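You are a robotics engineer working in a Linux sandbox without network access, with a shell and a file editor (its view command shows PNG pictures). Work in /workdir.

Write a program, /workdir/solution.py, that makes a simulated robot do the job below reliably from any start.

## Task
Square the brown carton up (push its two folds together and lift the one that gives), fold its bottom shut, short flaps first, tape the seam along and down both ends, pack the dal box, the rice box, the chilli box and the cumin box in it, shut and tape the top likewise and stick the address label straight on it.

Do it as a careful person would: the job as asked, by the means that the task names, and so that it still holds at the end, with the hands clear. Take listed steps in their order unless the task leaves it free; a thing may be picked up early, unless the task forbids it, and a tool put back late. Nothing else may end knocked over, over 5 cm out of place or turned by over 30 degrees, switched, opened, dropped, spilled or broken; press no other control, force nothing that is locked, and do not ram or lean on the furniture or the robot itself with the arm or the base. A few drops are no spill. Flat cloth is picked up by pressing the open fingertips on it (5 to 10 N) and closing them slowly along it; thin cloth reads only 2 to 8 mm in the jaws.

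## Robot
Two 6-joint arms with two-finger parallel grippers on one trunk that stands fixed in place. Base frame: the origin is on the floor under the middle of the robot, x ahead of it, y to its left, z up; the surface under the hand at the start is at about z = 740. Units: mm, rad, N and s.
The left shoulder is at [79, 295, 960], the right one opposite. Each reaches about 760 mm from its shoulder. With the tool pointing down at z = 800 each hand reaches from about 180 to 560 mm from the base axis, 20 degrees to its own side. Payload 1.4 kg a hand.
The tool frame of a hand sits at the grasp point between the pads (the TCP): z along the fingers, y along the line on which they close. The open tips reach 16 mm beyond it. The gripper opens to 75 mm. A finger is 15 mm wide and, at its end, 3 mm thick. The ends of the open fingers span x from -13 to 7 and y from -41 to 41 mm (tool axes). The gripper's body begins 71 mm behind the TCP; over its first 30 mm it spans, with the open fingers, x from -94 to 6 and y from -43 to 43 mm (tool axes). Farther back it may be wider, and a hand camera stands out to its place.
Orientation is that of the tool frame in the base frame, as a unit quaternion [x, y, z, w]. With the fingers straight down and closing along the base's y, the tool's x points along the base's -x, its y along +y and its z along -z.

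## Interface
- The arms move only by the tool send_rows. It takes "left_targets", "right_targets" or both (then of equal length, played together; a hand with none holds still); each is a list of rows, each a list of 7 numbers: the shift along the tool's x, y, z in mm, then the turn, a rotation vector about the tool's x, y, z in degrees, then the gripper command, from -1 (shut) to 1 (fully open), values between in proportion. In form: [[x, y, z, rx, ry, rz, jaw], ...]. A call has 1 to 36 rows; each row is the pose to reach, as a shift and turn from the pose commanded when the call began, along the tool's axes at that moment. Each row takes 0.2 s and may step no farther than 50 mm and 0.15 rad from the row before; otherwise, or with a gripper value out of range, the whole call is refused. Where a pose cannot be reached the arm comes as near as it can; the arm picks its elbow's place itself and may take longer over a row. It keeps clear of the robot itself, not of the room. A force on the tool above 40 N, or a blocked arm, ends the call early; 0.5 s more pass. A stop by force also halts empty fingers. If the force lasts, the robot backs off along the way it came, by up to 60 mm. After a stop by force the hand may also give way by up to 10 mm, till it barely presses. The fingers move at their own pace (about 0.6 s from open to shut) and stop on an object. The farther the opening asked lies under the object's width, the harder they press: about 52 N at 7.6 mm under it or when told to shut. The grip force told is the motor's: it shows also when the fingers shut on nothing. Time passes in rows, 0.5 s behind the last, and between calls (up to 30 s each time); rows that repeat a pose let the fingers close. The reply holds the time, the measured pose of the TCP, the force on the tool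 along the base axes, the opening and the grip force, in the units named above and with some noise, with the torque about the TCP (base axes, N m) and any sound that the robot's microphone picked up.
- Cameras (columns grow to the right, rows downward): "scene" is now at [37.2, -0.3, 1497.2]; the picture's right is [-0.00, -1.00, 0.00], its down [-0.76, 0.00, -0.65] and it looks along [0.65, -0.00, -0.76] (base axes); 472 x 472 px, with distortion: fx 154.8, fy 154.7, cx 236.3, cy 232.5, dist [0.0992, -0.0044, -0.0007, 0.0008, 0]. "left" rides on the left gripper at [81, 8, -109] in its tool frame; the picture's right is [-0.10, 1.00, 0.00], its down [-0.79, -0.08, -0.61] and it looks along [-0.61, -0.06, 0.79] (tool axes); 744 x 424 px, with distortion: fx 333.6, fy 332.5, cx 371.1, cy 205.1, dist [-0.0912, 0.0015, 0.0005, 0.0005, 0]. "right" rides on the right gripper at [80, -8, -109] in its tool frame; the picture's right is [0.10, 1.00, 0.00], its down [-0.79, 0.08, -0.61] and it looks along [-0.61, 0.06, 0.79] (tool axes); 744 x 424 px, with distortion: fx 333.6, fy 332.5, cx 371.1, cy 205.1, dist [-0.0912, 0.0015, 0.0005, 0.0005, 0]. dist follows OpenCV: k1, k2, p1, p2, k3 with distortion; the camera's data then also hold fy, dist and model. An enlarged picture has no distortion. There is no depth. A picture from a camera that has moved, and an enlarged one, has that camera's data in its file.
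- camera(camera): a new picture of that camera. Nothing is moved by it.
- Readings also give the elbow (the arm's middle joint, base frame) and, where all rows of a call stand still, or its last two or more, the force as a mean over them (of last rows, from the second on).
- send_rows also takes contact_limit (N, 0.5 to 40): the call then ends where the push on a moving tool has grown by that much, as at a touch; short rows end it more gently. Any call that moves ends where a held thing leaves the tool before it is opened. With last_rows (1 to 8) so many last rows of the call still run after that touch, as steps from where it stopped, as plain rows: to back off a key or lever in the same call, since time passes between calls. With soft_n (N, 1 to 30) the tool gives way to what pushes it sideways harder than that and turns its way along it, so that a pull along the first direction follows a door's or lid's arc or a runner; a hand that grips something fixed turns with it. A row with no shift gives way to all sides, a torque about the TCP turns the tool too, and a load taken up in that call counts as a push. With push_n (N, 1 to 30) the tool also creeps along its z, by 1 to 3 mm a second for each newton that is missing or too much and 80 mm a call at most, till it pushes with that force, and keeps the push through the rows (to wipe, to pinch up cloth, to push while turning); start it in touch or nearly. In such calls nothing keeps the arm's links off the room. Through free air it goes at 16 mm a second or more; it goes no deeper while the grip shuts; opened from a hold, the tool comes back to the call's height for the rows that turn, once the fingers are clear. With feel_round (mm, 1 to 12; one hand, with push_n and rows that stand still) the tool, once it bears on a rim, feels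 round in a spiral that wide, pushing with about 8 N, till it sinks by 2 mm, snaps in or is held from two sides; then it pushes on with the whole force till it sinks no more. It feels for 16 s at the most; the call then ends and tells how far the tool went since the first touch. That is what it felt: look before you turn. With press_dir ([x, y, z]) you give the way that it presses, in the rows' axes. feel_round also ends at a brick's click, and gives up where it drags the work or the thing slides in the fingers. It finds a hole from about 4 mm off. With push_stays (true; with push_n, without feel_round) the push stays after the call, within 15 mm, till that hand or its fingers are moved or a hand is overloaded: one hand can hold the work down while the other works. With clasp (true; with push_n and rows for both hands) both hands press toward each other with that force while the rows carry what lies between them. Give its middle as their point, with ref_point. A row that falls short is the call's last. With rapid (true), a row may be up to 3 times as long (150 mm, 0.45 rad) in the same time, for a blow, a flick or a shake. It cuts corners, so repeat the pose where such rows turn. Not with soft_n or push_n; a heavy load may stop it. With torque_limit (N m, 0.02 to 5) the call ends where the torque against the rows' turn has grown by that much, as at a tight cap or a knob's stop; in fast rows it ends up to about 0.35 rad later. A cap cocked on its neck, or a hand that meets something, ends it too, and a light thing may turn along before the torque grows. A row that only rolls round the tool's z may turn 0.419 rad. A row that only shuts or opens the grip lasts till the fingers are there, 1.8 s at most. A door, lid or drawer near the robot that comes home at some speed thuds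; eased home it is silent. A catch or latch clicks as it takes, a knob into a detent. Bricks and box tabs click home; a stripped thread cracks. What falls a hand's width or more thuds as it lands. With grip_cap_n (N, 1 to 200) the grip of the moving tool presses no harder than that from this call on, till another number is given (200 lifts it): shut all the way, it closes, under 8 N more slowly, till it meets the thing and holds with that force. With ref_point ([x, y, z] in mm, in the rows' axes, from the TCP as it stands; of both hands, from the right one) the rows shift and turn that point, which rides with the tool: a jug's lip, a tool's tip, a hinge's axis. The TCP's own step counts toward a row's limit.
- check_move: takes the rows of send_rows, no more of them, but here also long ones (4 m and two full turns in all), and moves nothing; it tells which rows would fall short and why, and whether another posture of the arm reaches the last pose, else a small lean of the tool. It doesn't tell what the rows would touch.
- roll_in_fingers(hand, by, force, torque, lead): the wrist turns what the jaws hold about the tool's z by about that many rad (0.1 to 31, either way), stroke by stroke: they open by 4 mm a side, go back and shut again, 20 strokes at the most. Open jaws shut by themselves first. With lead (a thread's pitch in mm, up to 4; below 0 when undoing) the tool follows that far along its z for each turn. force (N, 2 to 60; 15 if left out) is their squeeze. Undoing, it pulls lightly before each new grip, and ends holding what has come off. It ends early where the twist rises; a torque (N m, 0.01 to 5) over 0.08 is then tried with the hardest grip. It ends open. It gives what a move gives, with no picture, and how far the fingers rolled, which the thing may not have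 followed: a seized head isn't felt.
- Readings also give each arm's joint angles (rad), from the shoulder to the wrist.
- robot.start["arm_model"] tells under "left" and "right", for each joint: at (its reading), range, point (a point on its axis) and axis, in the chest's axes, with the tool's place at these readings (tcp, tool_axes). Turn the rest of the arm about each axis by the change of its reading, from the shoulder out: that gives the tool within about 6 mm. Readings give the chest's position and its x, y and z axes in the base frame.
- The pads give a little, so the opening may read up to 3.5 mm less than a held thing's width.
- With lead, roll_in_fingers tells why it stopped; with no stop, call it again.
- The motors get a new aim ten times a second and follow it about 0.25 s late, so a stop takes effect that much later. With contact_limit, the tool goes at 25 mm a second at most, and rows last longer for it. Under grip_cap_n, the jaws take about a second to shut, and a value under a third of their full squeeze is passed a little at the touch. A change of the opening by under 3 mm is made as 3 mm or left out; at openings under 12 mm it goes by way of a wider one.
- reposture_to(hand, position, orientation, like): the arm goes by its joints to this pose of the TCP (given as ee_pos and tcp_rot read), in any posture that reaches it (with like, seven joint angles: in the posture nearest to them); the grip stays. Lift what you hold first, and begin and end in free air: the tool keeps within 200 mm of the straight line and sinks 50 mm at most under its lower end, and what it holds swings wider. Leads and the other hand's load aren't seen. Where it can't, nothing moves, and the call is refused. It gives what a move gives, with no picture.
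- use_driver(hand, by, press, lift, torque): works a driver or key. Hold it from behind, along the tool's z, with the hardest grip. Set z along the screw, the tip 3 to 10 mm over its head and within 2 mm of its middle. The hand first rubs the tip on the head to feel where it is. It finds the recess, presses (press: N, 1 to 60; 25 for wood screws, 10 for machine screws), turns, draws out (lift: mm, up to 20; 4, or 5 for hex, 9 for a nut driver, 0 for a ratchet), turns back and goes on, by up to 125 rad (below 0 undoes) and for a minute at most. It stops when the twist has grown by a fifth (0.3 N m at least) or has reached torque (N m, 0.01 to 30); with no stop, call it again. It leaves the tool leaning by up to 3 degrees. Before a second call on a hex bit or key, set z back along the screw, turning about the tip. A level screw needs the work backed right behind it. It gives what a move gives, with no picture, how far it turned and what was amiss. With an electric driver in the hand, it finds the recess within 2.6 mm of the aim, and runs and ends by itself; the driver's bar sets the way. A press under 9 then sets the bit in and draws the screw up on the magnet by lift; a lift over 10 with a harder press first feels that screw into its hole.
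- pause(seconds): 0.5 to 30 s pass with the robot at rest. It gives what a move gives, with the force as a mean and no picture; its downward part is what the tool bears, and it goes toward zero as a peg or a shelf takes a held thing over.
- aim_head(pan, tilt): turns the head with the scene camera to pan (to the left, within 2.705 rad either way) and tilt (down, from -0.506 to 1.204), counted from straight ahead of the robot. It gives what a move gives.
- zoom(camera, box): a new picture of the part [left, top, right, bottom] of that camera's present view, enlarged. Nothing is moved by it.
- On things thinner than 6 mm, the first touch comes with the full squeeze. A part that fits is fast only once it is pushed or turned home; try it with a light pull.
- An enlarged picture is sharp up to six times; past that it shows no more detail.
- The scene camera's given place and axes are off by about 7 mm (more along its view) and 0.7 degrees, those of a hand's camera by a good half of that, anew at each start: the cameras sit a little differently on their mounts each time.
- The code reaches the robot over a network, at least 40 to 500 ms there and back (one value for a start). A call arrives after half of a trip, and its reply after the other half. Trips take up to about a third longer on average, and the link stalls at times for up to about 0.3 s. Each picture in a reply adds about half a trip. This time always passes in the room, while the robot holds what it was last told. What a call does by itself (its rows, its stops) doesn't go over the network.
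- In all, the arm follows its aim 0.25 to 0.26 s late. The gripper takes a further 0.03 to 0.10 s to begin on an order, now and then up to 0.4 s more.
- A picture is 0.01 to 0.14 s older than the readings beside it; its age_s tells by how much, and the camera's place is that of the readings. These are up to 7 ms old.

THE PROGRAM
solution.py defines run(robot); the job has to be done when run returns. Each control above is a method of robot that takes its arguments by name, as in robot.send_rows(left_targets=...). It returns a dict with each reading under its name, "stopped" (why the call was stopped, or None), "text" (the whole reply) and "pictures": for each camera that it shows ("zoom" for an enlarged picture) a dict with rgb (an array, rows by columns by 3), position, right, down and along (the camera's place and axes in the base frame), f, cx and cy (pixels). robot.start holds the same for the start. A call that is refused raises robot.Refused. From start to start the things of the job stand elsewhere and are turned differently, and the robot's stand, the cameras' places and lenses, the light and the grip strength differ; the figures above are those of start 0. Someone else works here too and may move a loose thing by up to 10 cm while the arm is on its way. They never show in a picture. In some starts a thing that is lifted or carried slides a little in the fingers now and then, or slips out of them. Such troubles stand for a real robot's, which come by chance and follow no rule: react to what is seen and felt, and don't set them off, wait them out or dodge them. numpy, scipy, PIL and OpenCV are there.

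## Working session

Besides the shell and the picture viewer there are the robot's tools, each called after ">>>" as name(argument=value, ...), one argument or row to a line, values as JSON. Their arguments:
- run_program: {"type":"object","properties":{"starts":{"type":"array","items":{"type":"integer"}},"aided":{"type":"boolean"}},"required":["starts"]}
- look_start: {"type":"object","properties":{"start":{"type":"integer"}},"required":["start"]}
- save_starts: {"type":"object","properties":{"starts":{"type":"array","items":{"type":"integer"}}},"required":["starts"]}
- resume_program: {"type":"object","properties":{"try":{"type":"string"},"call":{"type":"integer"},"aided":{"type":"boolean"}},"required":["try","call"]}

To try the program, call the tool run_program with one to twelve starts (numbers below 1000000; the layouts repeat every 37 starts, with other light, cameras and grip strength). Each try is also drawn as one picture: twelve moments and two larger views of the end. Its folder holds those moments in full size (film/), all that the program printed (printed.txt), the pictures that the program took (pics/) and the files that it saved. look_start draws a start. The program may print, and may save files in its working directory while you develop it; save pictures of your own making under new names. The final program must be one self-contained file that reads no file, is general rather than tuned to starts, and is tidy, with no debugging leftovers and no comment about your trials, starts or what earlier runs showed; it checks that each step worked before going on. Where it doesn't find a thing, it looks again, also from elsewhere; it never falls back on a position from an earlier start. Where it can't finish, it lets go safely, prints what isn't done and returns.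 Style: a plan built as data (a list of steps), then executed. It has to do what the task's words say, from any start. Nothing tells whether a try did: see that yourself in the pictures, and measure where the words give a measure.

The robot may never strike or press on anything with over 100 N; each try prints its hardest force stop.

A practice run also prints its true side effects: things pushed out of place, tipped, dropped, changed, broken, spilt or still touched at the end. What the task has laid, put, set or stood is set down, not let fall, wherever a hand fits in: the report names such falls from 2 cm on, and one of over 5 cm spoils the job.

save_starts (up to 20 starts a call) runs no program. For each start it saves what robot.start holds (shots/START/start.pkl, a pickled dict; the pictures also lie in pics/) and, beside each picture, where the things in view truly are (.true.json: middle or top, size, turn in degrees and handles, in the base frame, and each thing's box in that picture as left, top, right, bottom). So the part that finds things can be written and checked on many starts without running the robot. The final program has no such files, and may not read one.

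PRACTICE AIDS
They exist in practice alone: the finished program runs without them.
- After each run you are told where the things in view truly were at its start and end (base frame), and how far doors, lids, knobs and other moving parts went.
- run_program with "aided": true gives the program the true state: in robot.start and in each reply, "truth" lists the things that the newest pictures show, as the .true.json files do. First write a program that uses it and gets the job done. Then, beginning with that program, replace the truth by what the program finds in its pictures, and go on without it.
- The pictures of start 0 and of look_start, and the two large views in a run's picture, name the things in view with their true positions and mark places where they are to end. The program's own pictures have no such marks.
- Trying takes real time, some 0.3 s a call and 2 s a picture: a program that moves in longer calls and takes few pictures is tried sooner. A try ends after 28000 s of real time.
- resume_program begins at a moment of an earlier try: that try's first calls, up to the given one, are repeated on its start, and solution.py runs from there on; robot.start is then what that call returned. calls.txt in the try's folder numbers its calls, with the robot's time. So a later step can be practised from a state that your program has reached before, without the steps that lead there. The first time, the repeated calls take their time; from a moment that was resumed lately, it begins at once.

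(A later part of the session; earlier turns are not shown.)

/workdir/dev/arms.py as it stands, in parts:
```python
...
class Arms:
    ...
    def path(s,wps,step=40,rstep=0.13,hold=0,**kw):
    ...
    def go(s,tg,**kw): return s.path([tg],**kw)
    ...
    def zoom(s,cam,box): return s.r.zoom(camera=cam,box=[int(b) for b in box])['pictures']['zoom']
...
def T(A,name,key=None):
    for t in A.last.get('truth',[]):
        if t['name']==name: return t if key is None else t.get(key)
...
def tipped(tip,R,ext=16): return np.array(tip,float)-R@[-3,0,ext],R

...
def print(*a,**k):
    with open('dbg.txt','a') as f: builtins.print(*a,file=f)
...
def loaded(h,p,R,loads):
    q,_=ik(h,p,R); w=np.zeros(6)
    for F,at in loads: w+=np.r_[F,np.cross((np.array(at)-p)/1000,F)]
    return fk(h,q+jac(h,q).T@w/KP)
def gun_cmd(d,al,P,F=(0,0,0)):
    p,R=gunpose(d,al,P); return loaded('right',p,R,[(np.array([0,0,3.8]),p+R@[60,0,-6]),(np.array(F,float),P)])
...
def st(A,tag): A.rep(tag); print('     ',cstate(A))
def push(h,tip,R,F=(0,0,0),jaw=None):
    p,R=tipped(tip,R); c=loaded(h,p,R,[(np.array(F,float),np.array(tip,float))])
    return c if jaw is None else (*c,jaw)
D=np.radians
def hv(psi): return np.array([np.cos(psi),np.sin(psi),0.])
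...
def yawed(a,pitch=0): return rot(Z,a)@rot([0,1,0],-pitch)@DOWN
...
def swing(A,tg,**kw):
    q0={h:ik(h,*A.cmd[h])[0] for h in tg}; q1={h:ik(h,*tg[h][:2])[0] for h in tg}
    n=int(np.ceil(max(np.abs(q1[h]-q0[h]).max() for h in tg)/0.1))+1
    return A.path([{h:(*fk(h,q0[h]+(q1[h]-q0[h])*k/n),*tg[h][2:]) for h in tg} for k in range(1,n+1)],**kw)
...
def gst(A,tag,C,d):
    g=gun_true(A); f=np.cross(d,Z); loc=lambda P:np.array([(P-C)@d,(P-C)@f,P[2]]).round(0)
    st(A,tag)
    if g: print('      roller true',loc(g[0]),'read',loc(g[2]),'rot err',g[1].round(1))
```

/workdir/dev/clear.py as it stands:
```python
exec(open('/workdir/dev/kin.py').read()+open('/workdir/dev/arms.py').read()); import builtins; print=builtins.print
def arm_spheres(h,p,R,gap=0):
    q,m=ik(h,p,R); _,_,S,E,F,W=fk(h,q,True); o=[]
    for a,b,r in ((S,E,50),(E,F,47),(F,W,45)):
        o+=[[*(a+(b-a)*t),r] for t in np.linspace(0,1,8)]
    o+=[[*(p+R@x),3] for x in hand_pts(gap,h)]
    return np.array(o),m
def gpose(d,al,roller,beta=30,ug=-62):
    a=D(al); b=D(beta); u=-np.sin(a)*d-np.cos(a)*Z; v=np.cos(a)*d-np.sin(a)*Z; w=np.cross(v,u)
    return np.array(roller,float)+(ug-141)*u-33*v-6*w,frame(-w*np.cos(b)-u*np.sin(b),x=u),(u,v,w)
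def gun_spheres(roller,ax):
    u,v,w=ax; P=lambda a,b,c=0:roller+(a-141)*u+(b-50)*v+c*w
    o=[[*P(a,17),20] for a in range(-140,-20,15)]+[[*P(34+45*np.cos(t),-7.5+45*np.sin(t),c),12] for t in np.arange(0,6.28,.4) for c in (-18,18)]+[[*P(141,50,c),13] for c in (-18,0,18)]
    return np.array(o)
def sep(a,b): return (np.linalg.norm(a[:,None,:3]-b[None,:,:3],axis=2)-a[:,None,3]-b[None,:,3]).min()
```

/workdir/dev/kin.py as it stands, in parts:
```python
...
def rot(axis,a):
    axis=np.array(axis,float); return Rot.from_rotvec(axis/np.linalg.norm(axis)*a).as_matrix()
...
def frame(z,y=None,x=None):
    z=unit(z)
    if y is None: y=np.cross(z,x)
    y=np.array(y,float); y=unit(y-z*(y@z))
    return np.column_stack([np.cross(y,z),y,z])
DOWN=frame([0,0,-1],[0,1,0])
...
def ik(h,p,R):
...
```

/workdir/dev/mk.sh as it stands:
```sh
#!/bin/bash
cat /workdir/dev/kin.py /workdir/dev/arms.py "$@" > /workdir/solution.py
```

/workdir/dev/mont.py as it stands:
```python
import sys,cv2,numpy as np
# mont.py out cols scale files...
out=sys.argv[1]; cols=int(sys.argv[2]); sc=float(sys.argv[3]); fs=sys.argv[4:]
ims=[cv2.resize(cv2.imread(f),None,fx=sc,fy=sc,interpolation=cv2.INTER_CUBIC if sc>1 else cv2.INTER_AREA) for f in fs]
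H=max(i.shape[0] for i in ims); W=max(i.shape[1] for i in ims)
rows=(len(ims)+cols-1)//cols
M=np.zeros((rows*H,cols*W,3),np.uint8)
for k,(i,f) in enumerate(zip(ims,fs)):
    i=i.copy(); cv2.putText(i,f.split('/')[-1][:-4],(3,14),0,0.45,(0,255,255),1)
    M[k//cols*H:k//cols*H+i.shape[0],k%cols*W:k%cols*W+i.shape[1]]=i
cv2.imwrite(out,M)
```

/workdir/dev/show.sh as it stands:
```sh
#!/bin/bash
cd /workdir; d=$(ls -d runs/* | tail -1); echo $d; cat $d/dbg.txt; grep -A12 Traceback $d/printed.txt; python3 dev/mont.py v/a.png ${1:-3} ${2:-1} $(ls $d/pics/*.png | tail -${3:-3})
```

```bash
cd /workdir; python3 - <<'E'
exec(open('dev/clear.py').read())
def marg(p,R,ax):
    q,m=ik('right',p,R)
    if m<0.05: return m
    return min(m,ik('right',*loaded('right',p,R,[(Z*3.8,p+ax[0]*65)]))[1])
res=[]
for xc in (420,445,470):
 for yc in (-160,-120,-80,-40,0):
  for ps in (80,90,100,110,120,135):
   for beta in (0,10,20,30):
    C=np.array([xc,yc,0.]); e=hv(D(ps)); o=[]
    for top in (929,845):
      for s,z,al,ln in ((-165,-45,0,10),(-110,-45,-8,10),(-50,12,5,0),(110,12,72,0),(150,12,72,0),(134,-50,72,0),(160,-50,72,0),(134,-50,50,0)):
        P=C+e*s+Z*(top+z); p,R,ax=gpose(e,al,P,beta); Q=rot(e,D(ln)); p=P+Q@(p-P); R=Q@R
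        o.append(marg(p,R,[Q@a for a in ax]))
    res.append((min(o),xc,yc,ps,beta,np.round(o,2)))
for ps in (80,90,100,110,120,135):
  for yc in (-160,-120,-80,-40,0):
    r=max([r for r in res if r[3]==ps and r[2]==yc and r[1]==445],key=lambda r:r[0]); print(round(r[0],2),*r[1:])
E
```

```text
0.11 445 -160 80 10 [0.53 0.51 0.61 0.49 0.21 0.4  0.16 0.48 0.3  0.29 0.33 0.49 0.26 0.35 0.11 0.39]
-0.13 445 -120 80 20 [ 0.38  0.38  0.27  0.51  0.14  0.32  0.08  0.43  0.03 -0.03 -0.13  0.54  0.16  0.24  0.01  0.25]
-0.35 445 -80 80 20 [ 0.39  0.41  0.19  0.16 -0.21 -0.02 -0.27  0.34  0.02 -0.04 -0.18  0.19 -0.18 -0.1  -0.35  0.33]
-0.58 445 -40 80 30 [-0.01 -0.04 -0.2   0.07 -0.3  -0.13 -0.39  0.18 -0.5  -0.54 -0.58  0.08 -0.3  -0.23 -0.47  0.13]
-0.83 445 0 80 30 [ 0.01 -0.1  -0.24 -0.28 -0.67 -0.5  -0.75 -0.18 -0.5  -0.55 -0.58 -0.28 -0.66 -0.58 -0.83 -0.22]
0.35 445 -160 90 0 [0.81 0.77 0.78 0.41 0.38 0.39 0.37 0.44 0.56 0.52 0.49 0.41 0.38 0.39 0.35 0.44]
0.23 445 -120 90 10 [0.62 0.59 0.65 0.56 0.33 0.52 0.29 0.55 0.41 0.37 0.34 0.56 0.38 0.47 0.23 0.38]
-0.06 445 -80 90 20 [ 0.47  0.43  0.32  0.59  0.23  0.41  0.18  0.44 -0.03  0.02 -0.06  0.53  0.26  0.34  0.1   0.24]
-0.26 445 -40 90 20 [ 0.46  0.41  0.27  0.23 -0.12  0.05 -0.19  0.41 -0.03  0.02 -0.08  0.26 -0.1  -0.02 -0.26  0.4 ]
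-0.44 445 0 90 30 [ 0.03  0.04 -0.07  0.11 -0.25 -0.08 -0.32  0.23 -0.36 -0.39 -0.44  0.12 -0.24 -0.17 -0.41  0.18]
0.44 445 -160 100 0 [0.94 0.88 0.79 0.5  0.46 0.48 0.45 0.54 0.71 0.66 0.5  0.5  0.46 0.44 0.45 0.47]
0.43 445 -120 100 0 [0.91 0.87 0.82 0.48 0.44 0.45 0.43 0.51 0.68 0.64 0.54 0.48 0.44 0.45 0.43 0.51]
0.34 445 -80 100 10 [0.74 0.7  0.7  0.64 0.46 0.62 0.43 0.58 0.42 0.38 0.34 0.54 0.51 0.51 0.37 0.36]
0.01 445 -40 100 10 [0.75 0.73 0.72 0.43 0.09 0.28 0.05 0.61 0.42 0.38 0.32 0.49 0.14 0.23 0.01 0.49]
-0.15 445 0 100 20 [ 0.45  0.41  0.32  0.32 -0.02  0.15 -0.07  0.5   0.03 -0.    0.    0.35  0.01  0.08 -0.15  0.39]
0.24 445 -160 110 0 [0.95 0.99 0.83 0.61 0.55 0.47 0.53 0.64 0.87 0.81 0.55 0.35 0.44 0.24 0.31 0.33]
0.37 445 -120 110 0 [1.06 1.   0.85 0.58 0.53 0.55 0.52 0.62 0.84 0.78 0.57 0.46 0.53 0.37 0.45 0.42]
0.51 445 -80 110 0 [1.04 0.99 0.88 0.56 0.52 0.53 0.51 0.6  0.82 0.78 0.61 0.56 0.52 0.51 0.51 0.52]
0.33 445 -40 110 10 [0.82 0.79 0.74 0.7  0.61 0.61 0.59 0.56 0.45 0.41 0.34 0.49 0.62 0.44 0.53 0.33]
0.15 445 0 110 10 [0.82 0.79 0.72 0.56 0.23 0.42 0.2  0.67 0.45 0.42 0.34 0.62 0.29 0.37 0.15 0.46]
0.04 445 -160 120 0 [0.79 0.83 0.88 0.54 0.59 0.33 0.37 0.57 0.79 0.83 0.61 0.2  0.28 0.04 0.11 0.2 ]
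0.17 445 -120 120 0 [0.89 0.93 0.89 0.6  0.63 0.42 0.47 0.61 0.89 0.87 0.63 0.3  0.38 0.17 0.24 0.28]
0.3 445 -80 120 0 [0.99 1.04 0.92 0.67 0.61 0.52 0.58 0.67 0.9  0.85 0.66 0.4  0.49 0.3  0.37 0.37]
0.43 445 -40 120 0 [1.1  1.14 0.97 0.65 0.6  0.62 0.59 0.7  0.88 0.84 0.71 0.51 0.6  0.43 0.51 0.47]
0.5 445 0 120 0 [1.2  1.16 1.03 0.64 0.52 0.61 0.52 0.68 0.87 0.83 0.72 0.64 0.6  0.58 0.5  0.59]
-0.24 445 -160 135 0 [ 0.58  0.6   0.7   0.44  0.48  0.13  0.17  0.4   0.58  0.6   0.7   0.03  0.04 -0.24 -0.17  0.01]
-0.1 445 -120 135 0 [ 0.66  0.69  0.82  0.48  0.51  0.2   0.24  0.54  0.66  0.69  0.73  0.06  0.13 -0.1  -0.04  0.09]
0.03 445 -80 135 0 [0.75 0.78 0.95 0.52 0.55 0.28 0.33 0.55 0.75 0.78 0.73 0.16 0.23 0.03 0.04 0.17]
0.11 445 -40 135 0 [0.84 0.88 1.06 0.57 0.62 0.37 0.42 0.59 0.84 0.88 0.72 0.25 0.33 0.11 0.17 0.25]
0.24 445 0 135 0 [0.93 0.97 1.07 0.64 0.69 0.47 0.52 0.64 0.93 0.96 0.73 0.36 0.43 0.24 0.3  0.34]
```

```bash
cd /workdir; cat > dev/t3.py <<'E'
exec(open('dev/clear.py').read())
from scipy.optimize import differential_evolution
from multiprocessing import Pool
def job(a):
    xc,yc,ps,beta,top=a
    C=np.array([xc,yc,0.]); e=hv(D(ps)); f=hv(D(ps-90)); ob=[]
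    for s,z,al in ((100,12,75),(140,12,75),(134,-50,72),(160,-50,72),(134,-50,50)):
        P=C+e*s+Z*(top+z); p,R,ax=gpose(e,al,P,beta); ob+=[arm_spheres('right',p,R,22)[0],gun_spheres(P,ax)]
    ob=np.vstack(ob)
    def cost(x,v=False):
        s,t,hd,pit,roll=x; z=hv(D(hd))*np.cos(D(pit))-Z*np.sin(D(pit)); R=rot(z,D(roll))@frame(z,x=-Z); p,R=tipped(C+e*s+f*t+Z*top,R)
        sp,m=arm_spheres('left',p,R); m=min(m,ik('left',*loaded('left',p,R,[(-Z*10,p)]))[1]) if m>0 else m
        Q=sp[24:,:3]-C; inside=(np.abs(Q@e)<130)&(np.abs(Q@f)<95); low=(Q[inside,2]-top).min()+3
        c=sep(sp,ob)
        if v: return c,m,low
        return -min(c,m*300,60 if low>0 else low*10)
    r=differential_evolution(cost,[(-90,90),(-65,65),(-130,20),(15,90),(-120,120)],seed=1,maxiter=25,popsize=8,polish=False)
    return a,np.round(cost(r.x,True),2),r.x.round()
L=[(445,yc,ps,b,top) for yc,ps,b in ((-150,90,0),(-120,90,10),(-120,100,0),(-80,100,10),(-80,110,0),(-40,110,10),(-40,120,0),(0,120,0),(0,135,0)) for top in (929,845)]
for r in Pool(4).map(job,L): print(*r)
E
nproc; time python3 dev/t3.py
```

```text
2
(445, -150, 90, 0, 929) [9.28 0.04 1.4 ] [ 68. -55. -89.  72.  77.]
(445, -150, 90, 0, 845) [20.65  0.38  0.12] [ 20. -29. -64.  65. -65.]
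(445, -120, 90, 10, 929) [26.71  0.27  1.88] [  3. -63. -35.  70. -88.]
(445, -120, 90, 10, 845) [42.65  0.38  0.39] [  3. -35. -65.  68. -65.]
(445, -120, 100, 0, 929) [20.29  0.07  2.1 ] [ 73. -60. -79.  75.  87.]
(445, -120, 100, 0, 845) [34.33  0.81  0.38] [-15. -63. -60.  60. -77.]
(445, -80, 100, 10, 929) [32.77  0.11  1.12] [  1. -54. -76.  57.  88.]
(445, -80, 100, 10, 845) [46.98  0.2   0.55] [ -1. -60. -90.  68.  68.]
(445, -80, 110, 0, 929) [1.88 0.05 0.37] [ 34. -54. -15.  48. -85.]
(445, -80, 110, 0, 845) [18.14  0.06  1.2 ] [ 54. -58. -60.  61. 106.]
(445, -40, 110, 10, 929) [7.58 0.03 0.55] [ 29. -61. -52.  52. 115.]
(445, -40, 110, 10, 845) [22.23  0.13  1.47] [ 63. -65. -46.  68. 115.]
(445, -40, 120, 0, 929) [-11.6    0.08   0.6 ] [ 74. -59. -56.  51. 108.]
(445, -40, 120, 0, 845) [2.53 0.02 0.84] [ 66. -48. -50.  57. 116.]
(445, 0, 120, 0, 929) [-36.84   0.6   -2.14] [ 88. -52. -38.  42. -66.]
(445, 0, 120, 0, 845) [-23.53   0.65  -0.99] [ 87.  61. -65.  26. -81.]
(445, 0, 135, 0, 929) [-27.18   0.48  -2.03] [ 90.  63. -69.  18. -76.]
(445, 0, 135, 0, 845) [-6.23  0.57  0.11] [  89.   47.  -52.   44. -115.]
real	1m30.403s
user	2m5.566s
sys	0m37.037s
```

```bash
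cd /workdir; tail -3 runs/042_start16/calls.txt; cat > dev/e19.py <<'E'
def run(robot):
    A=Arms(robot); BOX=A.mem['BOX']; C,psi=np.array([493,8,0.]),D(80); d=hv(psi); f=np.cross(d,Z); off=np.array([1,5,11.])
    g=lambda s,z,al,F=(0,0,0),t=0:{'right':gun_cmd(d,al,C+d*s+f*t+Z*z+off,F)}
    A.go({'left':(np.array([400,330,1050.]),yawed(0,1.0))})
    A.go(g(-165,880,0,t=-50),hold=1); gst(A,'near',C,d)
    A.go(g(-138,880,0,t=-50),step=6,hold=1); gst(A,'w0',C,d)
    A.go(g(-118,915,0,t=-50),step=4,hold=1); gst(A,'w1',C,d)
    A.go(g(-100,880,0,t=-50),step=10,hold=1); gst(A,'w2',C,d)
    A.path([g(-160,900,0,t=-50),g(-160,1000,0)]); t=T(A,'brown carton inside'); C=np.array(t['top'])*[1,1,0]; d=hv(D(t['yaw']+180)); f=np.cross(d,Z)
    A.go(g(-70,960,15,t=12),hold=1); s=-70
    for F in (0.3,1,2,3,5):
        A.go(g(s,941,15,-F*Z,t=12),step=6,hold=1); s+=25; A.go(g(s,941,15,-F*Z,t=12),step=6,hold=1); gst(A,'F%.1f'%F,C,d)
    for al in (-10,-25,-40):
        A.go(g(s,941,al,-4*Z,t=12),rstep=0.07,hold=1); gst(A,'al%d'%al,C,d)
    A.go(g(s,1060,-10),step=20); A.go(g(-300,1060,0)); A.zoom('scene',BOX); st(A,'end')
E
dev/mk.sh dev/e19.py; python3 dev/dry.py 042_start16 129
```

```text
128 249.6 s zoom
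129 253.0 s send_rows
130 253.4 s zoomTraceback (most recent call last):
  File "/workdir/dev/dry.py", line 31, in <module>
    g['Arms'].restore=restore; os.makedirs('/tmp/dry',exist_ok=True); os.chdir('/tmp/dry'); F=Fake(); g['run'](F); print('dry ok',round(F.t-t),'s')
                                                                                                      ~~~~~~~~^^^
  File "<string>", line 298, in run
TypeError: 'NoneType' object is not subscriptable
```

```bash
cd /workdir; sed -i "s|    A.go({'left':(np.array(\[400,330,1050.\]),yawed(0,1.0))})|    A.go({'left':(np.array([400,330,1050.]),yawed(0,1.0))}); A.zoom('scene',BOX)|" dev/e19.py; dev/mk.sh dev/e19.py
```

```text
(no output)
```

>>> resume_program(
  try="042_start16",
  call=129,
  aided=true,
)

```text
start 16: the program ran to its end; ended at 302 s after 24 calls; force stops 0; side effects: kit gun is still touched; picture: runs/044_start16/film.png
truly, at the start (base frame, mm): dal box middle [372.0, 427.0, 773.0], turned 86.0 degrees; brown carton inside top [401.0, 131.0, 828.0], turned -102.0 degrees; rice box middle [542.0, 328.0, 773.0], turned 105.0 degrees; chilli box middle [669.0, 252.0, 770.0], turned -30.0 degrees; cumin box middle [648.0, 404.0, 770.0], turned -69.0 degrees; address label middle [752.0, -316.0, 815.0], turned -53.0 degrees; brown carton back bottom flap middle [319.0, -26.0, 752.0], turned to 0.0 degrees (shut 90.0, open 0.0); brown carton back wall middle [411.0, -45.0, 752.0], turned to 178.0 degrees (shut 90.0, open 0.0); brown carton left bottom flap middle [364.0, 174.0, 749.0], turned to 0.0 degrees (shut 90.0, open 0.0); brown carton front bottom flap middle [353.0, 141.0, 742.0], turned to 0.0 degrees (shut 90.0, open 0.0); brown carton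 left wall middle [452.0, 156.0, 749.0], turned to 2.0 degrees (shut 90.0, open 0.0); brown carton back top flap middle [503.0, -63.0, 752.0], turned to 0.0 degrees (shut 90.0, open 0.0); brown carton left top flap middle [540.0, 138.0, 749.0], turned to 0.0 degrees (shut 90.0, open 0.0); brown carton front top flap middle [537.0, 103.0, 742.0], turned to 0.0 degrees (shut 90.0, open 0.0); red tape gun middle [477.0, -354.0, 769.0], turned 3.0 degrees
truly, at the end (base frame, mm): brown carton middle [412.0, 55.0, 876.0], turned -103.0 degrees; dal box middle [374.0, 440.0, 773.0], turned 89.0 degrees; brown carton inside top [496.0, 35.0, 921.0], turned -103.0 degrees; rice box middle [474.0, 516.0, 773.0], turned 95.0 degrees; chilli box middle [669.0, 252.0, 770.0], turned -30.0 degrees; cumin box middle [648.0, 404.0, 770.0], turned -69.0 degrees; address label middle [752.0, -316.0, 815.0], turned -53.0 degrees; red tape gun middle [421.0, -304.0, 1199.0], turned -160.0 degrees; brown carton left wall middle [524.0, 153.0, 876.0], turned to 89.4 degrees (shut 90.0, open 0.0); brown carton left bottom flap middle [514.0, 111.0, 923.0], turned to 90.0 degrees (shut 90.0, open 0.0); brown carton front bottom flap middle [454.0, 45.0, 927.0], turned to 90.2 degrees (shut 90.0, open 0.0); brown carton left top flap middle [524.0, 153.0, 787.0], turned to -0.0 degrees (shut 90.0, open 0.0); brown carton back bottom flap middle [539.0, 24.0, 927.0], turned to 90.2 degrees (shut 90.0, open 0.0); brown carton front top flap middle [413.0, 55.0, 783.0], turned to 1.2 degrees (shut 90.0, open 0.0); brown carton right bottom flap middle [479.0, -42.0, 923.0], turned to 90.0 degrees (shut 90.0, open 0.0); brown carton back wall middle [581.0, 14.0, 876.0], turned to 90.6 degrees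 (shut 90.0, open 0.0)
truly, parts that move: brown carton back bottom flap turns from 90 (shut) to 0 (open) degrees: 0 at the start, 0 to 90.3 on the way, 90.2 at the end; brown carton back wall turns from 90 (shut) to 0 (open) degrees: 178 at the start, 90.6 to 178 on the way, 90.6 at the end; brown carton left bottom flap turns from 90 (shut) to 0 (open) degrees: 0 at the start, 0 to 90 on the way, 90 at the end; brown carton front bottom flap turns from 90 (shut) to 0 (open) degrees: 0 at the start, 0 to 90.3 on the way, 90.2 at the end; brown carton left wall turns from 90 (shut) to 0 (open) degrees: 2 at the start, 2 to 89.4 on the way, 89.4 at the end; brown carton back top flap turns from 90 (shut) to 0 (open) degrees: 0 at the start, 0 to 0 on the way, 0 at the end; brown carton left top flap turns from 90 (shut) to 0 (open) degrees: 0 at the start, 0 to 0 on the way, -0 at the end; brown carton front top flap turns from 90 (shut) to 0 (open) degrees: 0 at the start, -3.1 to 1.2 on the way, 1.2 at the end
```

```bash
cd /workdir; dev/show.sh 1 1.5 1 | sed -e 's/l p\[[^|]*| //' -e 's/ lw:.*//'
```

```text
runs/044_start16
restored 253.0 253.0
near t=259 r p[ 416. -173. 1088.] e[ -1.9  -0.3 -25.5] r[-3.1  4.2  0.3] F[ 0.4  0.3 -3.6] g21.8/50
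      C:([408,23,876],-100,90) i:([493,8,921],-100,None)
      roller true [-167.  -46.  882.] read [-156.  -49.  892.] rot err [-2.6  1.  -1. ]
w0 t=261 r p[ 421. -148. 1086.] e[ -2.   -1.3 -26.2] r[-3.5  4.3  0. ] F[-1.  -1.1 -5. ] g21.8/50
      C:([408,23,876],-100,90) i:([493,8,921],-100,None)
      roller true [-142.  -48.  881.] read [-131.  -51.  890.] rot err [-2.4  1.2 -0.1]
w1 t=264 r p[ 424. -130. 1120.] e[ -1.1  -2.3 -26.9] r[-3.9  4.2 -0.3] F[-0.3 -1.1 -4.4] g21.8/50
      C:([409,35,876],-101,90) i:([494,18,921],-101,None)
      roller true [-126.  -49.  915.] read [-114.  -50.  924.] rot err [-2.7  1.2  0.8]
w2 t=267 r p[ 429. -112. 1087.] e[ -0.2  -3.1 -24. ] r[-4.   3.9 -0.3] F[ 0.2  0.3 -2.8] g21.8/50
      C:([412,55,876],-103,90) i:([496,35,921],-103,None)
      roller true [-107.  -44.  882.] read [-96. -49. 891.] rot err [-2.6  0.6  0.2]
F0.3 t=275 r p[ 509.   11. 1150.] e[  2.2   2.2 -23.1] r[-1.8  2.3  0.1] F[-0.4 -1.4 -3.5] g21.8/50
      C:([412,55,876],-103,90) i:([496,35,921],-103,None)
      roller true [-46.  19. 945.] read [-35.  13. 951.] rot err [-2.8  0.8 -0.5]
F1.0 t=278 r p[ 514.   35. 1146.] e[  1.5   1.9 -22.7] r[-1.6  1.9  0.3] F[-0.8 -1.8 -4.4] g21.8/50
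      C:([412,55,876],-103,90) i:([496,35,921],-103,None)
      roller true [-23.  18. 941.] read [-12.  12. 948.] rot err [-3.2  0.7 -0.4]
F2.0 t=282 r p[ 521.   60. 1146.] e[  1.6   1.9 -16.4] r[-1.1  1.3 -0.1] F[-0.7 -2.5 -3.1] g21.8/51
      C:([412,55,876],-103,90) i:([496,35,921],-103,None)
      roller true [  3.  18. 941.] read [ 13.  12. 948.] rot err [-3.   0.5  0. ]
F3.0 t=285 r p[ 527.   83. 1145.] e[  2.2  -0.3 -10.2] r[-0.6  1.   0.1] F[-1.3 -2.1 -2.9] g21.8/50
      C:([412,55,876],-103,90) i:([496,35,921],-103,None)
      roller true [ 24.  20. 941.] read [ 35.  12. 948.] rot err [-3.1  0.3  0. ]
F5.0 t=289 r p[ 533.  106. 1145.] e[ 0.7 -3.2  2.8] r[ 0.2 -0.  -0.4] F[-1.  -1.9 -0.9] g21.8/50
      C:([412,55,876],-103,90) i:([496,35,921],-103,None)
      roller true [ 43.  20. 941.] read [ 56.  12. 947.] rot err [-3.6  0.4 -0.1]
al-10 t=292 r p[ 512.   24. 1139.] e[1.2 1.2 6.9] r[ 2.4 -1.3 -0.6] F[2.3 2.9 2.1] g21.8/50
      C:([412,55,876],-103,90) i:([496,35,921],-103,None)
      roller true [ 49.  19. 941.] read [ 59.  13. 951.] rot err [-3.1  0.8 -1.8]
al-25 t=294 r p[ 502.  -20. 1117.] e[ 1.5  2.7 12.1] r[ 3.7 -2.4 -0.4] F[0.9 1.4 0.8] g21.8/50
      C:([412,55,876],-103,90) i:([496,35,921],-103,None)
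      roller true [ 52.  19. 940.] read [ 60.  13. 953.] rot err [-2.6  0.8 -0.6]
al-40 t=296 r p[ 495.  -57. 1082.] e[ 3.4  3.7 15.3] r[ 5.  -3.1 -0.3] F[ 0.4  1.2 -0.3] g21.8/50
      C:([412,55,876],-103,90) i:([496,35,921],-103,None)
      roller true [ 57.  18. 941.] read [ 62.  15. 954.] rot err [-2.2  0.8  0.2]
end t=302 r p[ 429. -287. 1264.] e[  5.4  -0.4 -36.5] r[-1.1  6.7 -0.3] F[ 2.8  0.6 -0.6] g21.8/50
      C:([412,55,876],-103,90) i:([496,35,921],-103,None)
```

View /workdir/v/a.png

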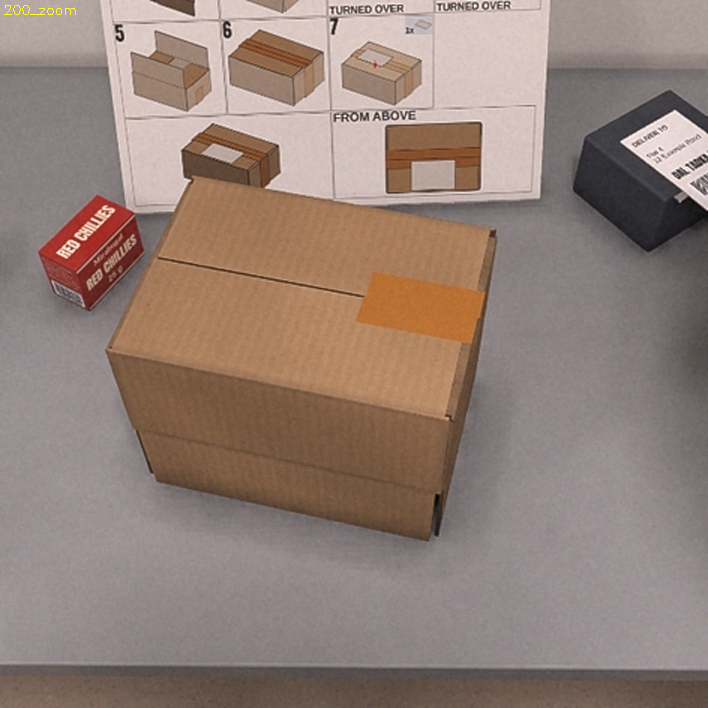

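```bash
cd /workdir; tail -3 runs/044_start16/calls.txt; cat > dev/e19.py <<'E'
def run(robot):
    A=Arms(robot); BOX=A.mem['BOX']; C,psi=np.array([496,35,0.]),D(77); d=hv(psi); f=np.cross(d,Z); off=np.array([-5,5,8.])
    g=lambda s,z,al,F=(0,0,0),t=0:{'right':gun_cmd(d,al,C+d*s+f*t+Z*z+off,F)}
    A.zoom('scene',BOX); A.go(g(-75,1000,15)); A.go(g(-75,960,15),hold=1); s=-75
    for F,t in ((4,0),(6,0),(8,0),(11,0),(6,0),(3,0),(1,0)):
        A.go(g(s,941,15,-F*Z,t=t),step=6,hold=1); s+=18; A.go(g(s,941,15,-F*Z,t=t),step=6,hold=1); gst(A,'F%.1f'%F,C,d)
    for al in (-10,-30,-45):
        A.go(g(s,941,al,-6*Z),rstep=0.07,hold=1); gst(A,'al%d'%al,C,d)
    A.go(g(s,1060,-10),step=20); A.go(g(-300,1060,0)); A.zoom('scene',BOX); st(A,'end')
E
dev/mk.sh dev/e19.py
```

```text
151 298.9 s send_rows
152 301.6 s send_rows
153 302.1 s zoom
```

>>> resume_program(
  try="044_start16",
  call=152,
  aided=true,
)

```text
start 16: the program ran to its end; ended at 347 s after 23 calls; force stops 0; side effects: kit gun is still touched; picture: runs/045_start16/film.png
truly, at the start (base frame, mm): dal box middle [372.0, 427.0, 773.0], turned 86.0 degrees; brown carton inside top [401.0, 131.0, 828.0], turned -102.0 degrees; rice box middle [542.0, 328.0, 773.0], turned 105.0 degrees; chilli box middle [669.0, 252.0, 770.0], turned -30.0 degrees; cumin box middle [648.0, 404.0, 770.0], turned -69.0 degrees; address label middle [752.0, -316.0, 815.0], turned -53.0 degrees; brown carton back bottom flap middle [319.0, -26.0, 752.0], turned to 0.0 degrees (shut 90.0, open 0.0); brown carton back wall middle [411.0, -45.0, 752.0], turned to 178.0 degrees (shut 90.0, open 0.0); brown carton left bottom flap middle [364.0, 174.0, 749.0], turned to 0.0 degrees (shut 90.0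, open 0.0); brown carton front bottom flap middle [353.0, 141.0, 742.0], turned to 0.0 degrees (shut 90.0, open 0.0); brown carton left wall middle [452.0, 156.0, 749.0], turned to 2.0 degrees (shut 90.0, open 0.0); brown carton back top flap middle [503.0, -63.0, 752.0], turned to 0.0 degrees (shut 90.0, open 0.0); brown carton left top flap middle [540.0, 138.0, 749.0], turned to 0.0 degrees (shut 90.0, open 0.0); brown carton front top flap middle [537.0, 103.0, 742.0], turned to 0.0 degrees (shut 90.0, open 0.0); red tape gun middle [477.0, -354.0, 769.0], turned 3.0 degrees
truly, at the end (base frame, mm): brown carton middle [412.0, 55.0, 876.0], turned -103.0 degrees; dal box middle [374.0, 440.0, 773.0], turned 89.0 degrees; brown carton inside top [496.0, 35.0, 921.0], turned -103.0 degrees; rice box middle [474.0, 516.0, 773.0], turned 95.0 degrees; chilli box middle [669.0, 252.0, 770.0], turned -30.0 degrees; cumin box middle [648.0, 404.0, 770.0], turned -69.0 degrees; address label middle [752.0, -316.0, 815.0], turned -53.0 degrees; red tape gun middle [416.0, -303.0, 1202.0], turned -148.0 degrees; brown carton left wall middle [524.0, 153.0, 876.0], turned to 89.4 degrees (shut 90.0, open 0.0); brown carton left bottom flap middle [514.0, 111.0, 923.0], turned to 90.0 degrees (shut 90.0, open 0.0); brown carton front bottom flap middle [454.0, 45.0, 927.0], turned to 90.2 degrees (shut 90.0, open 0.0); brown carton left top flap middle [524.0, 153.0, 787.0], turned to -0.0 degrees (shut 90.0, open 0.0); brown carton back bottom flap middle [538.0, 24.0, 927.0], turned to 90.2 degrees (shut 90.0, open 0.0); brown carton front top flap middle [413.0, 55.0, 783.0], turned to 1.5 degrees (shut 90.0, open 0.0); brown carton right bottom flap middle [478.0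, -42.0, 923.0], turned to 90.0 degrees (shut 90.0, open 0.0); brown carton back wall middle [580.0, 14.0, 876.0], turned to 90.6 degrees (shut 90.0, open 0.0)
truly, parts that move: brown carton back bottom flap turns from 90 (shut) to 0 (open) degrees: 0 at the start, 0 to 90.3 on the way, 90.2 at the end; brown carton back wall turns from 90 (shut) to 0 (open) degrees: 178 at the start, 90.6 to 178 on the way, 90.6 at the end; brown carton left bottom flap turns from 90 (shut) to 0 (open) degrees: 0 at the start, 0 to 90 on the way, 90 at the end; brown carton front bottom flap turns from 90 (shut) to 0 (open) degrees: 0 at the start, 0 to 90.3 on the way, 90.2 at the end; brown carton left wall turns from 90 (shut) to 0 (open) degrees: 2 at the start, 2 to 89.4 on the way, 89.4 at the end; brown carton back top flap turns from 90 (shut) to 0 (open) degrees: 0 at the start, 0 to 0 on the way, 0 at the end; brown carton left top flap turns from 90 (shut) to 0 (open) degrees: 0 at the start, 0 to 0 on the way, -0 at the end; brown carton front top flap turns from 90 (shut) to 0 (open) degrees: 0 at the start, 0 to 1.5 on the way, 1.5 at the end
```

```bash
cd /workdir; dev/show.sh 1 1.2 1 | sed -e 's/l p\[[^|]*| //' -e '/ C:/d'
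```

```text
runs/045_start16
restored 301.6 301.6
  ## None ['heard: rip']
F4.0 t=311 r p[ 488.   -0. 1144.] e[-0.  -2.  -1.7] r[ 0.4  0.2 -0.4] F[-0.1 -1.8 -1.2] g21.8/50
      roller true [-64.  -0. 941.] read [-54.  -7. 946.] rot err [-2.7  0.4  0.2]
  ## None ['heard: rip']
F6.0 t=315 r p[ 492.   16. 1143.] e[-0.4 -4.1  9.4] r[ 1.3 -1.1 -0.5] F[-0.4 -1.8  1.1] g21.8/49
      roller true [-51.   0. 941.] read [-40.  -6. 945.] rot err [-2.9  0.4 -0.5]
  ## None ['heard: rip']
F8.0 t=318 r p[ 496.   32. 1142.] e[-1.2 -6.  20.8] r[ 2.  -1.8 -0.9] F[-1.3 -2.3  2.8] g21.8/50
      roller true [-40.  -1. 941.] read [-27.  -8. 945.] rot err [-3.5  0.1 -1.7]
F11.0 t=322 r p[ 500.   45. 1139.] e[ -1.9 -11.1  37.3] r[ 1.8 -2.7 -1.7] F[ 0.4 -1.8  6.4] g21.8/51
      roller true [-35.  -3. 942.] read [-22.  -9. 943.] rot err [-2.9  0.7 -0.4]
  ## None ['heard: rip']
F6.0 t=327 r p[ 505.   68. 1142.] e[-0.2 -5.1  9.4] r[-0.3 -0.2 -0.6] F[-0.2 -1.9  1.2] g21.8/50
      roller true [ -3.   0. 941.] read [  8.  -7. 945.] rot err [-2.7  0.  -1. ]
  ## None ['heard: rip']
F3.0 t=330 r p[ 509.   87. 1145.] e[ 1.  -1.3 -7.5] r[-1.2  0.7 -0.3] F[-2.  -2.4 -3.3] g21.8/50
      roller true [ 21.   1. 941.] read [ 34.  -5. 947.] rot err [-3.4  0.7 -0.4]
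F1.0 t=334 r p[ 513.  106. 1147.] e[  2.5   2.  -19.1] r[-1.5  1.3 -0. ] F[-1.4 -2.1 -4.5] g21.8/50
      roller true [ 47.   4. 942.] read [ 58.  -4. 948.] rot err [-3.5  0.1 -0.7]
  ## None ['heard: rip']
al-10 t=336 r p[ 492.   23. 1138.] e[ 0.3  2.6 25.9] r[ 6.1 -3.7 -0.3] F[0.  1.4 3.8] g21.8/50
      roller true [ 43.  -2. 941.] read [ 53.  -7. 950.] rot err [-2.9  0.4  0.1]
al-30 t=338 r p[ 481.  -36. 1105.] e[ 4.6  5.3 36.1] r[ 9.5 -6.2 -0.8] F[0.3 0.1 3.4] g21.8/50
      roller true [ 47.   2. 940.] read [ 54.  -3. 952.] rot err [-2.6  0.8 -0.4]
al-45 t=340 r p[ 472.  -67. 1074.] e[ 5.8  9.9 48.7] r[ 9.9 -7.9  0.1] F[0.4 1.5 5.9] g21.8/50
      roller true [ 50.   1. 944.] read [ 55.  -5. 956.] rot err [-2.3  0.3 -0.2]
  ## None ['heard: snap']
end t=346 r p[ 424. -285. 1266.] e[  5.8   1.5 -30.6] r[-1.4  6.5 -0.4] F[ 0.8  0.9 -4. ] g21.8/50
```

View /workdir/v/a.png

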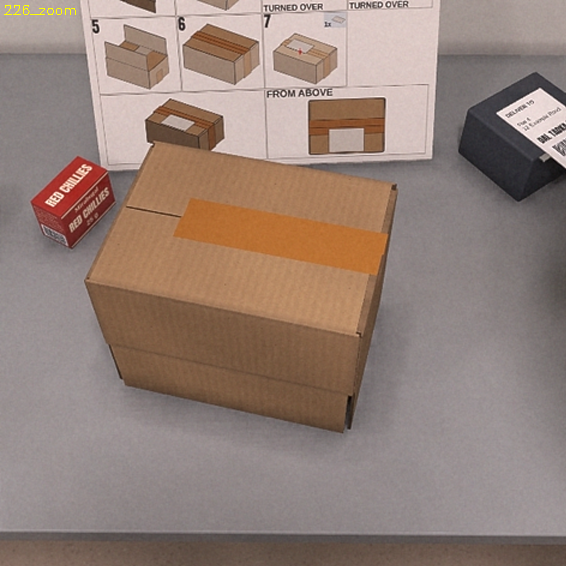

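```bash
cd /workdir
tail -2 runs/045_start16/calls.txt; cat > dev/e20.py <<'E'
def run(robot):
    A=Arms(robot); BOX=A.mem['BOX']; C=np.array([496,35,929.]); A.zoom('scene',BOX)
    def tw(P,a,F,jaw=1):
        R=rot(Z,D(a))@DOWN; return {'left':push('left',P,R,-Z*F,jaw)}
    swing(A,{'left':(*tipped(C+[-40,70,30],yawed(0,0.4)),1)})
    # drag by one fingertip first: friction test
    R=yawed(D(-30),0.5); P=C+[-10,10,0]
    A.go({'left':(*tipped(P+20*Z,R),-1)}); A.go({'left':push('left',P,R,-6*Z)},step=8,hold=1); st(A,'on')
    P=P+[-70,40,0]; A.go({'left':push('left',P,R,-6*Z)},step=10,hold=2); st(A,'drag'); A.go({'left':(*tipped(P+20*Z,R),1)})
    C=np.array(T(A,'brown carton inside')['top'])*[1,1,0]+929*Z
    A.go(tw(C+12*Z,30,0)); A.go(tw(C,30,8),step=8,hold=1); st(A,'on')
    for a in (0,-45,-90):
        A.go(tw(C,a,8),rstep=0.08,hold=1); st(A,'a%d'%a)
    A.zoom('scene',BOX)
E
dev/mk.sh dev/e20.py
```

```text
174 346.4 s send_rows
175 346.8 s zoom
```

>>> resume_program(
  try="045_start16",
  call=174,
  aided=true,
)

```text
start 16: the program ran to its end; ended at 373 s after 12 calls; force stops 0; side effects: kit carton front bottom is still touched; kit gun is still touched; picture: runs/046_start16/film.png
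truly, at the start (base frame, mm): dal box middle [372.0, 427.0, 773.0], turned 86.0 degrees; brown carton inside top [401.0, 131.0, 828.0], turned -102.0 degrees; rice box middle [542.0, 328.0, 773.0], turned 105.0 degrees; chilli box middle [669.0, 252.0, 770.0], turned -30.0 degrees; cumin box middle [648.0, 404.0, 770.0], turned -69.0 degrees; address label middle [752.0, -316.0, 815.0], turned -53.0 degrees; brown carton back bottom flap middle [319.0, -26.0, 752.0], turned to 0.0 degrees (shut 90.0, open 0.0); brown carton back wall middle [411.0, -45.0, 752.0], turned to 178.0 degrees (shut 90.0, open 0.0); brown carton left bottom flap middle [364.0, 174.0, 749.0], turned to 0.0 degrees (shut 90.0, open 0.0); brown carton front bottom flap middle [353.0, 141.0, 742.0], turned to 0.0 degrees (shut 90.0, open 0.0); brown carton left wall middle [452.0, 156.0, 749.0], turned to 2.0 degrees (shut 90.0, open 0.0); brown carton back top flap middle [503.0, -63.0, 752.0], turned to 0.0 degrees (shut 90.0, open 0.0); brown carton left top flap middle [540.0, 138.0, 749.0], turned to 0.0 degrees (shut 90.0, open 0.0); brown carton front top flap middle [537.0, 103.0, 742.0], turned to 0.0 degrees (shut 90.0, open 0.0); red tape gun middle [477.0, -354.0, 769.0], turned 3.0 degrees
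truly, at the end (base frame, mm): brown carton middle [412.0, 119.0, 876.0], turned -115.0 degrees; brown carton inside top [491.0, 83.0, 921.0], turned -115.0 degrees; rice box middle [474.0, 516.0, 773.0], turned 95.0 degrees; chilli box middle [669.0, 252.0, 770.0], turned -30.0 degrees; cumin box middle [648.0, 404.0, 770.0], turned -69.0 degrees; address label middle [752.0, -316.0, 815.0], turned -53.0 degrees; brown carton front bottom flap middle [451.0, 101.0, 927.0], turned to 90.2 degrees (shut 90.0, open 0.0); red tape gun middle [416.0, -303.0, 1201.0], turned -149.0 degrees; brown carton left bottom flap middle [523.0, 154.0, 923.0], turned to 90.0 degrees (shut 90.0, open 0.0); brown carton back bottom flap middle [530.0, 63.0, 927.0], turned to 90.2 degrees (shut 90.0, open 0.0); brown carton right bottom flap middle [458.0, 11.0, 923.0], turned to 90.0 degrees (shut 90.0, open 0.0); brown carton left wall middle [541.0, 193.0, 876.0], turned to 89.4 degrees (shut 90.0, open 0.0); brown carton back wall middle [569.0, 45.0, 876.0], turned to 90.6 degrees (shut 90.0, open 0.0); brown carton right wall middle [440.0, -29.0, 876.0], turned to 89.4 degrees (shut 90.0, open 0.0); brown carton front top flap middle [410.0, 120.0, 783.0], turned to -2.6 degrees (shut 90.0, open 0.0); brown carton left top flap middle [541.0, 193.0, 786.0], turned to -0.0 degrees (shut 90.0, open 0.0)
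truly, parts that move: brown carton back bottom flap turns from 90 (shut) to 0 (open) degrees: 0 at the start, 0 to 90.3 on the way, 90.2 at the end; brown carton back wall turns from 90 (shut) to 0 (open) degrees: 178 at the start, 90.6 to 178 on the way, 90.6 at the end; brown carton left bottom flap turns from 90 (shut) to 0 (open) degrees: 0 at the start, 0 to 90 on the way, 90 at the end; brown carton front bottom flap turns from 90 (shut) to 0 (open) degrees: 0 at the start, 0 to 90.2 on the way, 90.2 at the end; brown carton left wall turns from 90 (shut) to 0 (open) degrees: 2 at the start, 2 to 89.4 on the way, 89.4 at the end; brown carton back top flap turns from 90 (shut) to 0 (open) degrees: 0 at the start, 0 to 0 on the way, 0 at the end; brown carton left top flap turns from 90 (shut) to 0 (open) degrees: 0 at the start, 0 to 0 on the way, -0 at the end; brown carton front top flap turns from 90 (shut) to 0 (open) degrees: 0 at the start, -2.6 to 8.2 on the way, -2.6 at the end
```

```bash
cd /workdir; dev/show.sh 1 1.2 1 | sed -e 's/| r p.*//' -e 's/ lw:.*//'
```

```text
runs/046_start16
restored 346.4 346.4
on t=354 l p[474.  54. 946.] e[13.7 -6.5 32.1] r[-3.1 -5.4  0.2] F[-0.4 -0.2  9.5] g0.0/39 
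      C:([414,55,876],-103,90) i:([498,35,921],-103,None)
drag t=357 l p[418.  83. 946.] e[ 28.  -17.5  27.1] r[-5.  -7.3  0.2] F[ 1.8 -1.4  6.1] g0.0/39 
      C:([360,82,875],-103,88) i:([443,63,923],-103,None)
  !! unreachable left 8 9 [446.  95. 957.] [0.41 0.85 0.71 1.58 1.57 0.93] -0.04
  !! unreachable left 0 6 [447.  96. 950.] [0.41 0.85 0.74 1.56 1.58 0.93] -0.03
on t=364 l p[444.  97. 944.] e[-2.8 -3.2 22.7] r[-2.  -2.9 -1.6] F[ 0.5 -1.3  9.2] g74.5/0 
      C:([364,118,876],-104,90) i:([448,97,921],-104,None)
  !! unreachable left 6 8 [449.  98. 922.] [0.44 0.98 0.61 1.58 1.58 0.44] -0.04
a0 t=366 l p[434.  94. 945.] e[-15.3  -4.5  22.7] r[-1.9  0.  -1. ] F[-5.8 -0.4  7.2] g74.5/0 
      C:([369,117,876],-104,90) i:([453,96,921],-104,None)
  !! unreachable left 5 11 [449.  97. 922.] [0.48 1.03 0.53 1.62 1.57 0.01] -0.08
a-45 t=369 l p[440. 103. 945.] e[-8.6  6.3 22.9] r[ 0.3 -1.7 -0.3] F[-1.4  0.4  9.2] g74.5/0 
      C:([399,125,876],-109,90) i:([481,96,921],-109,None)
  !! unreachable left 0 11 [448.  96. 922.] [ 0.51  1.    0.58  1.59  1.56 -0.35] -0.06
a-90 t=373 l p[445. 113. 945.] e[-0.1 16.4 23.9] r[ 2.7 -3.6 -0.3] F[-1.   1.3  7.6] g74.5/0 
      C:([412,119,876],-115,90) i:([491,83,921],-115,None)
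```

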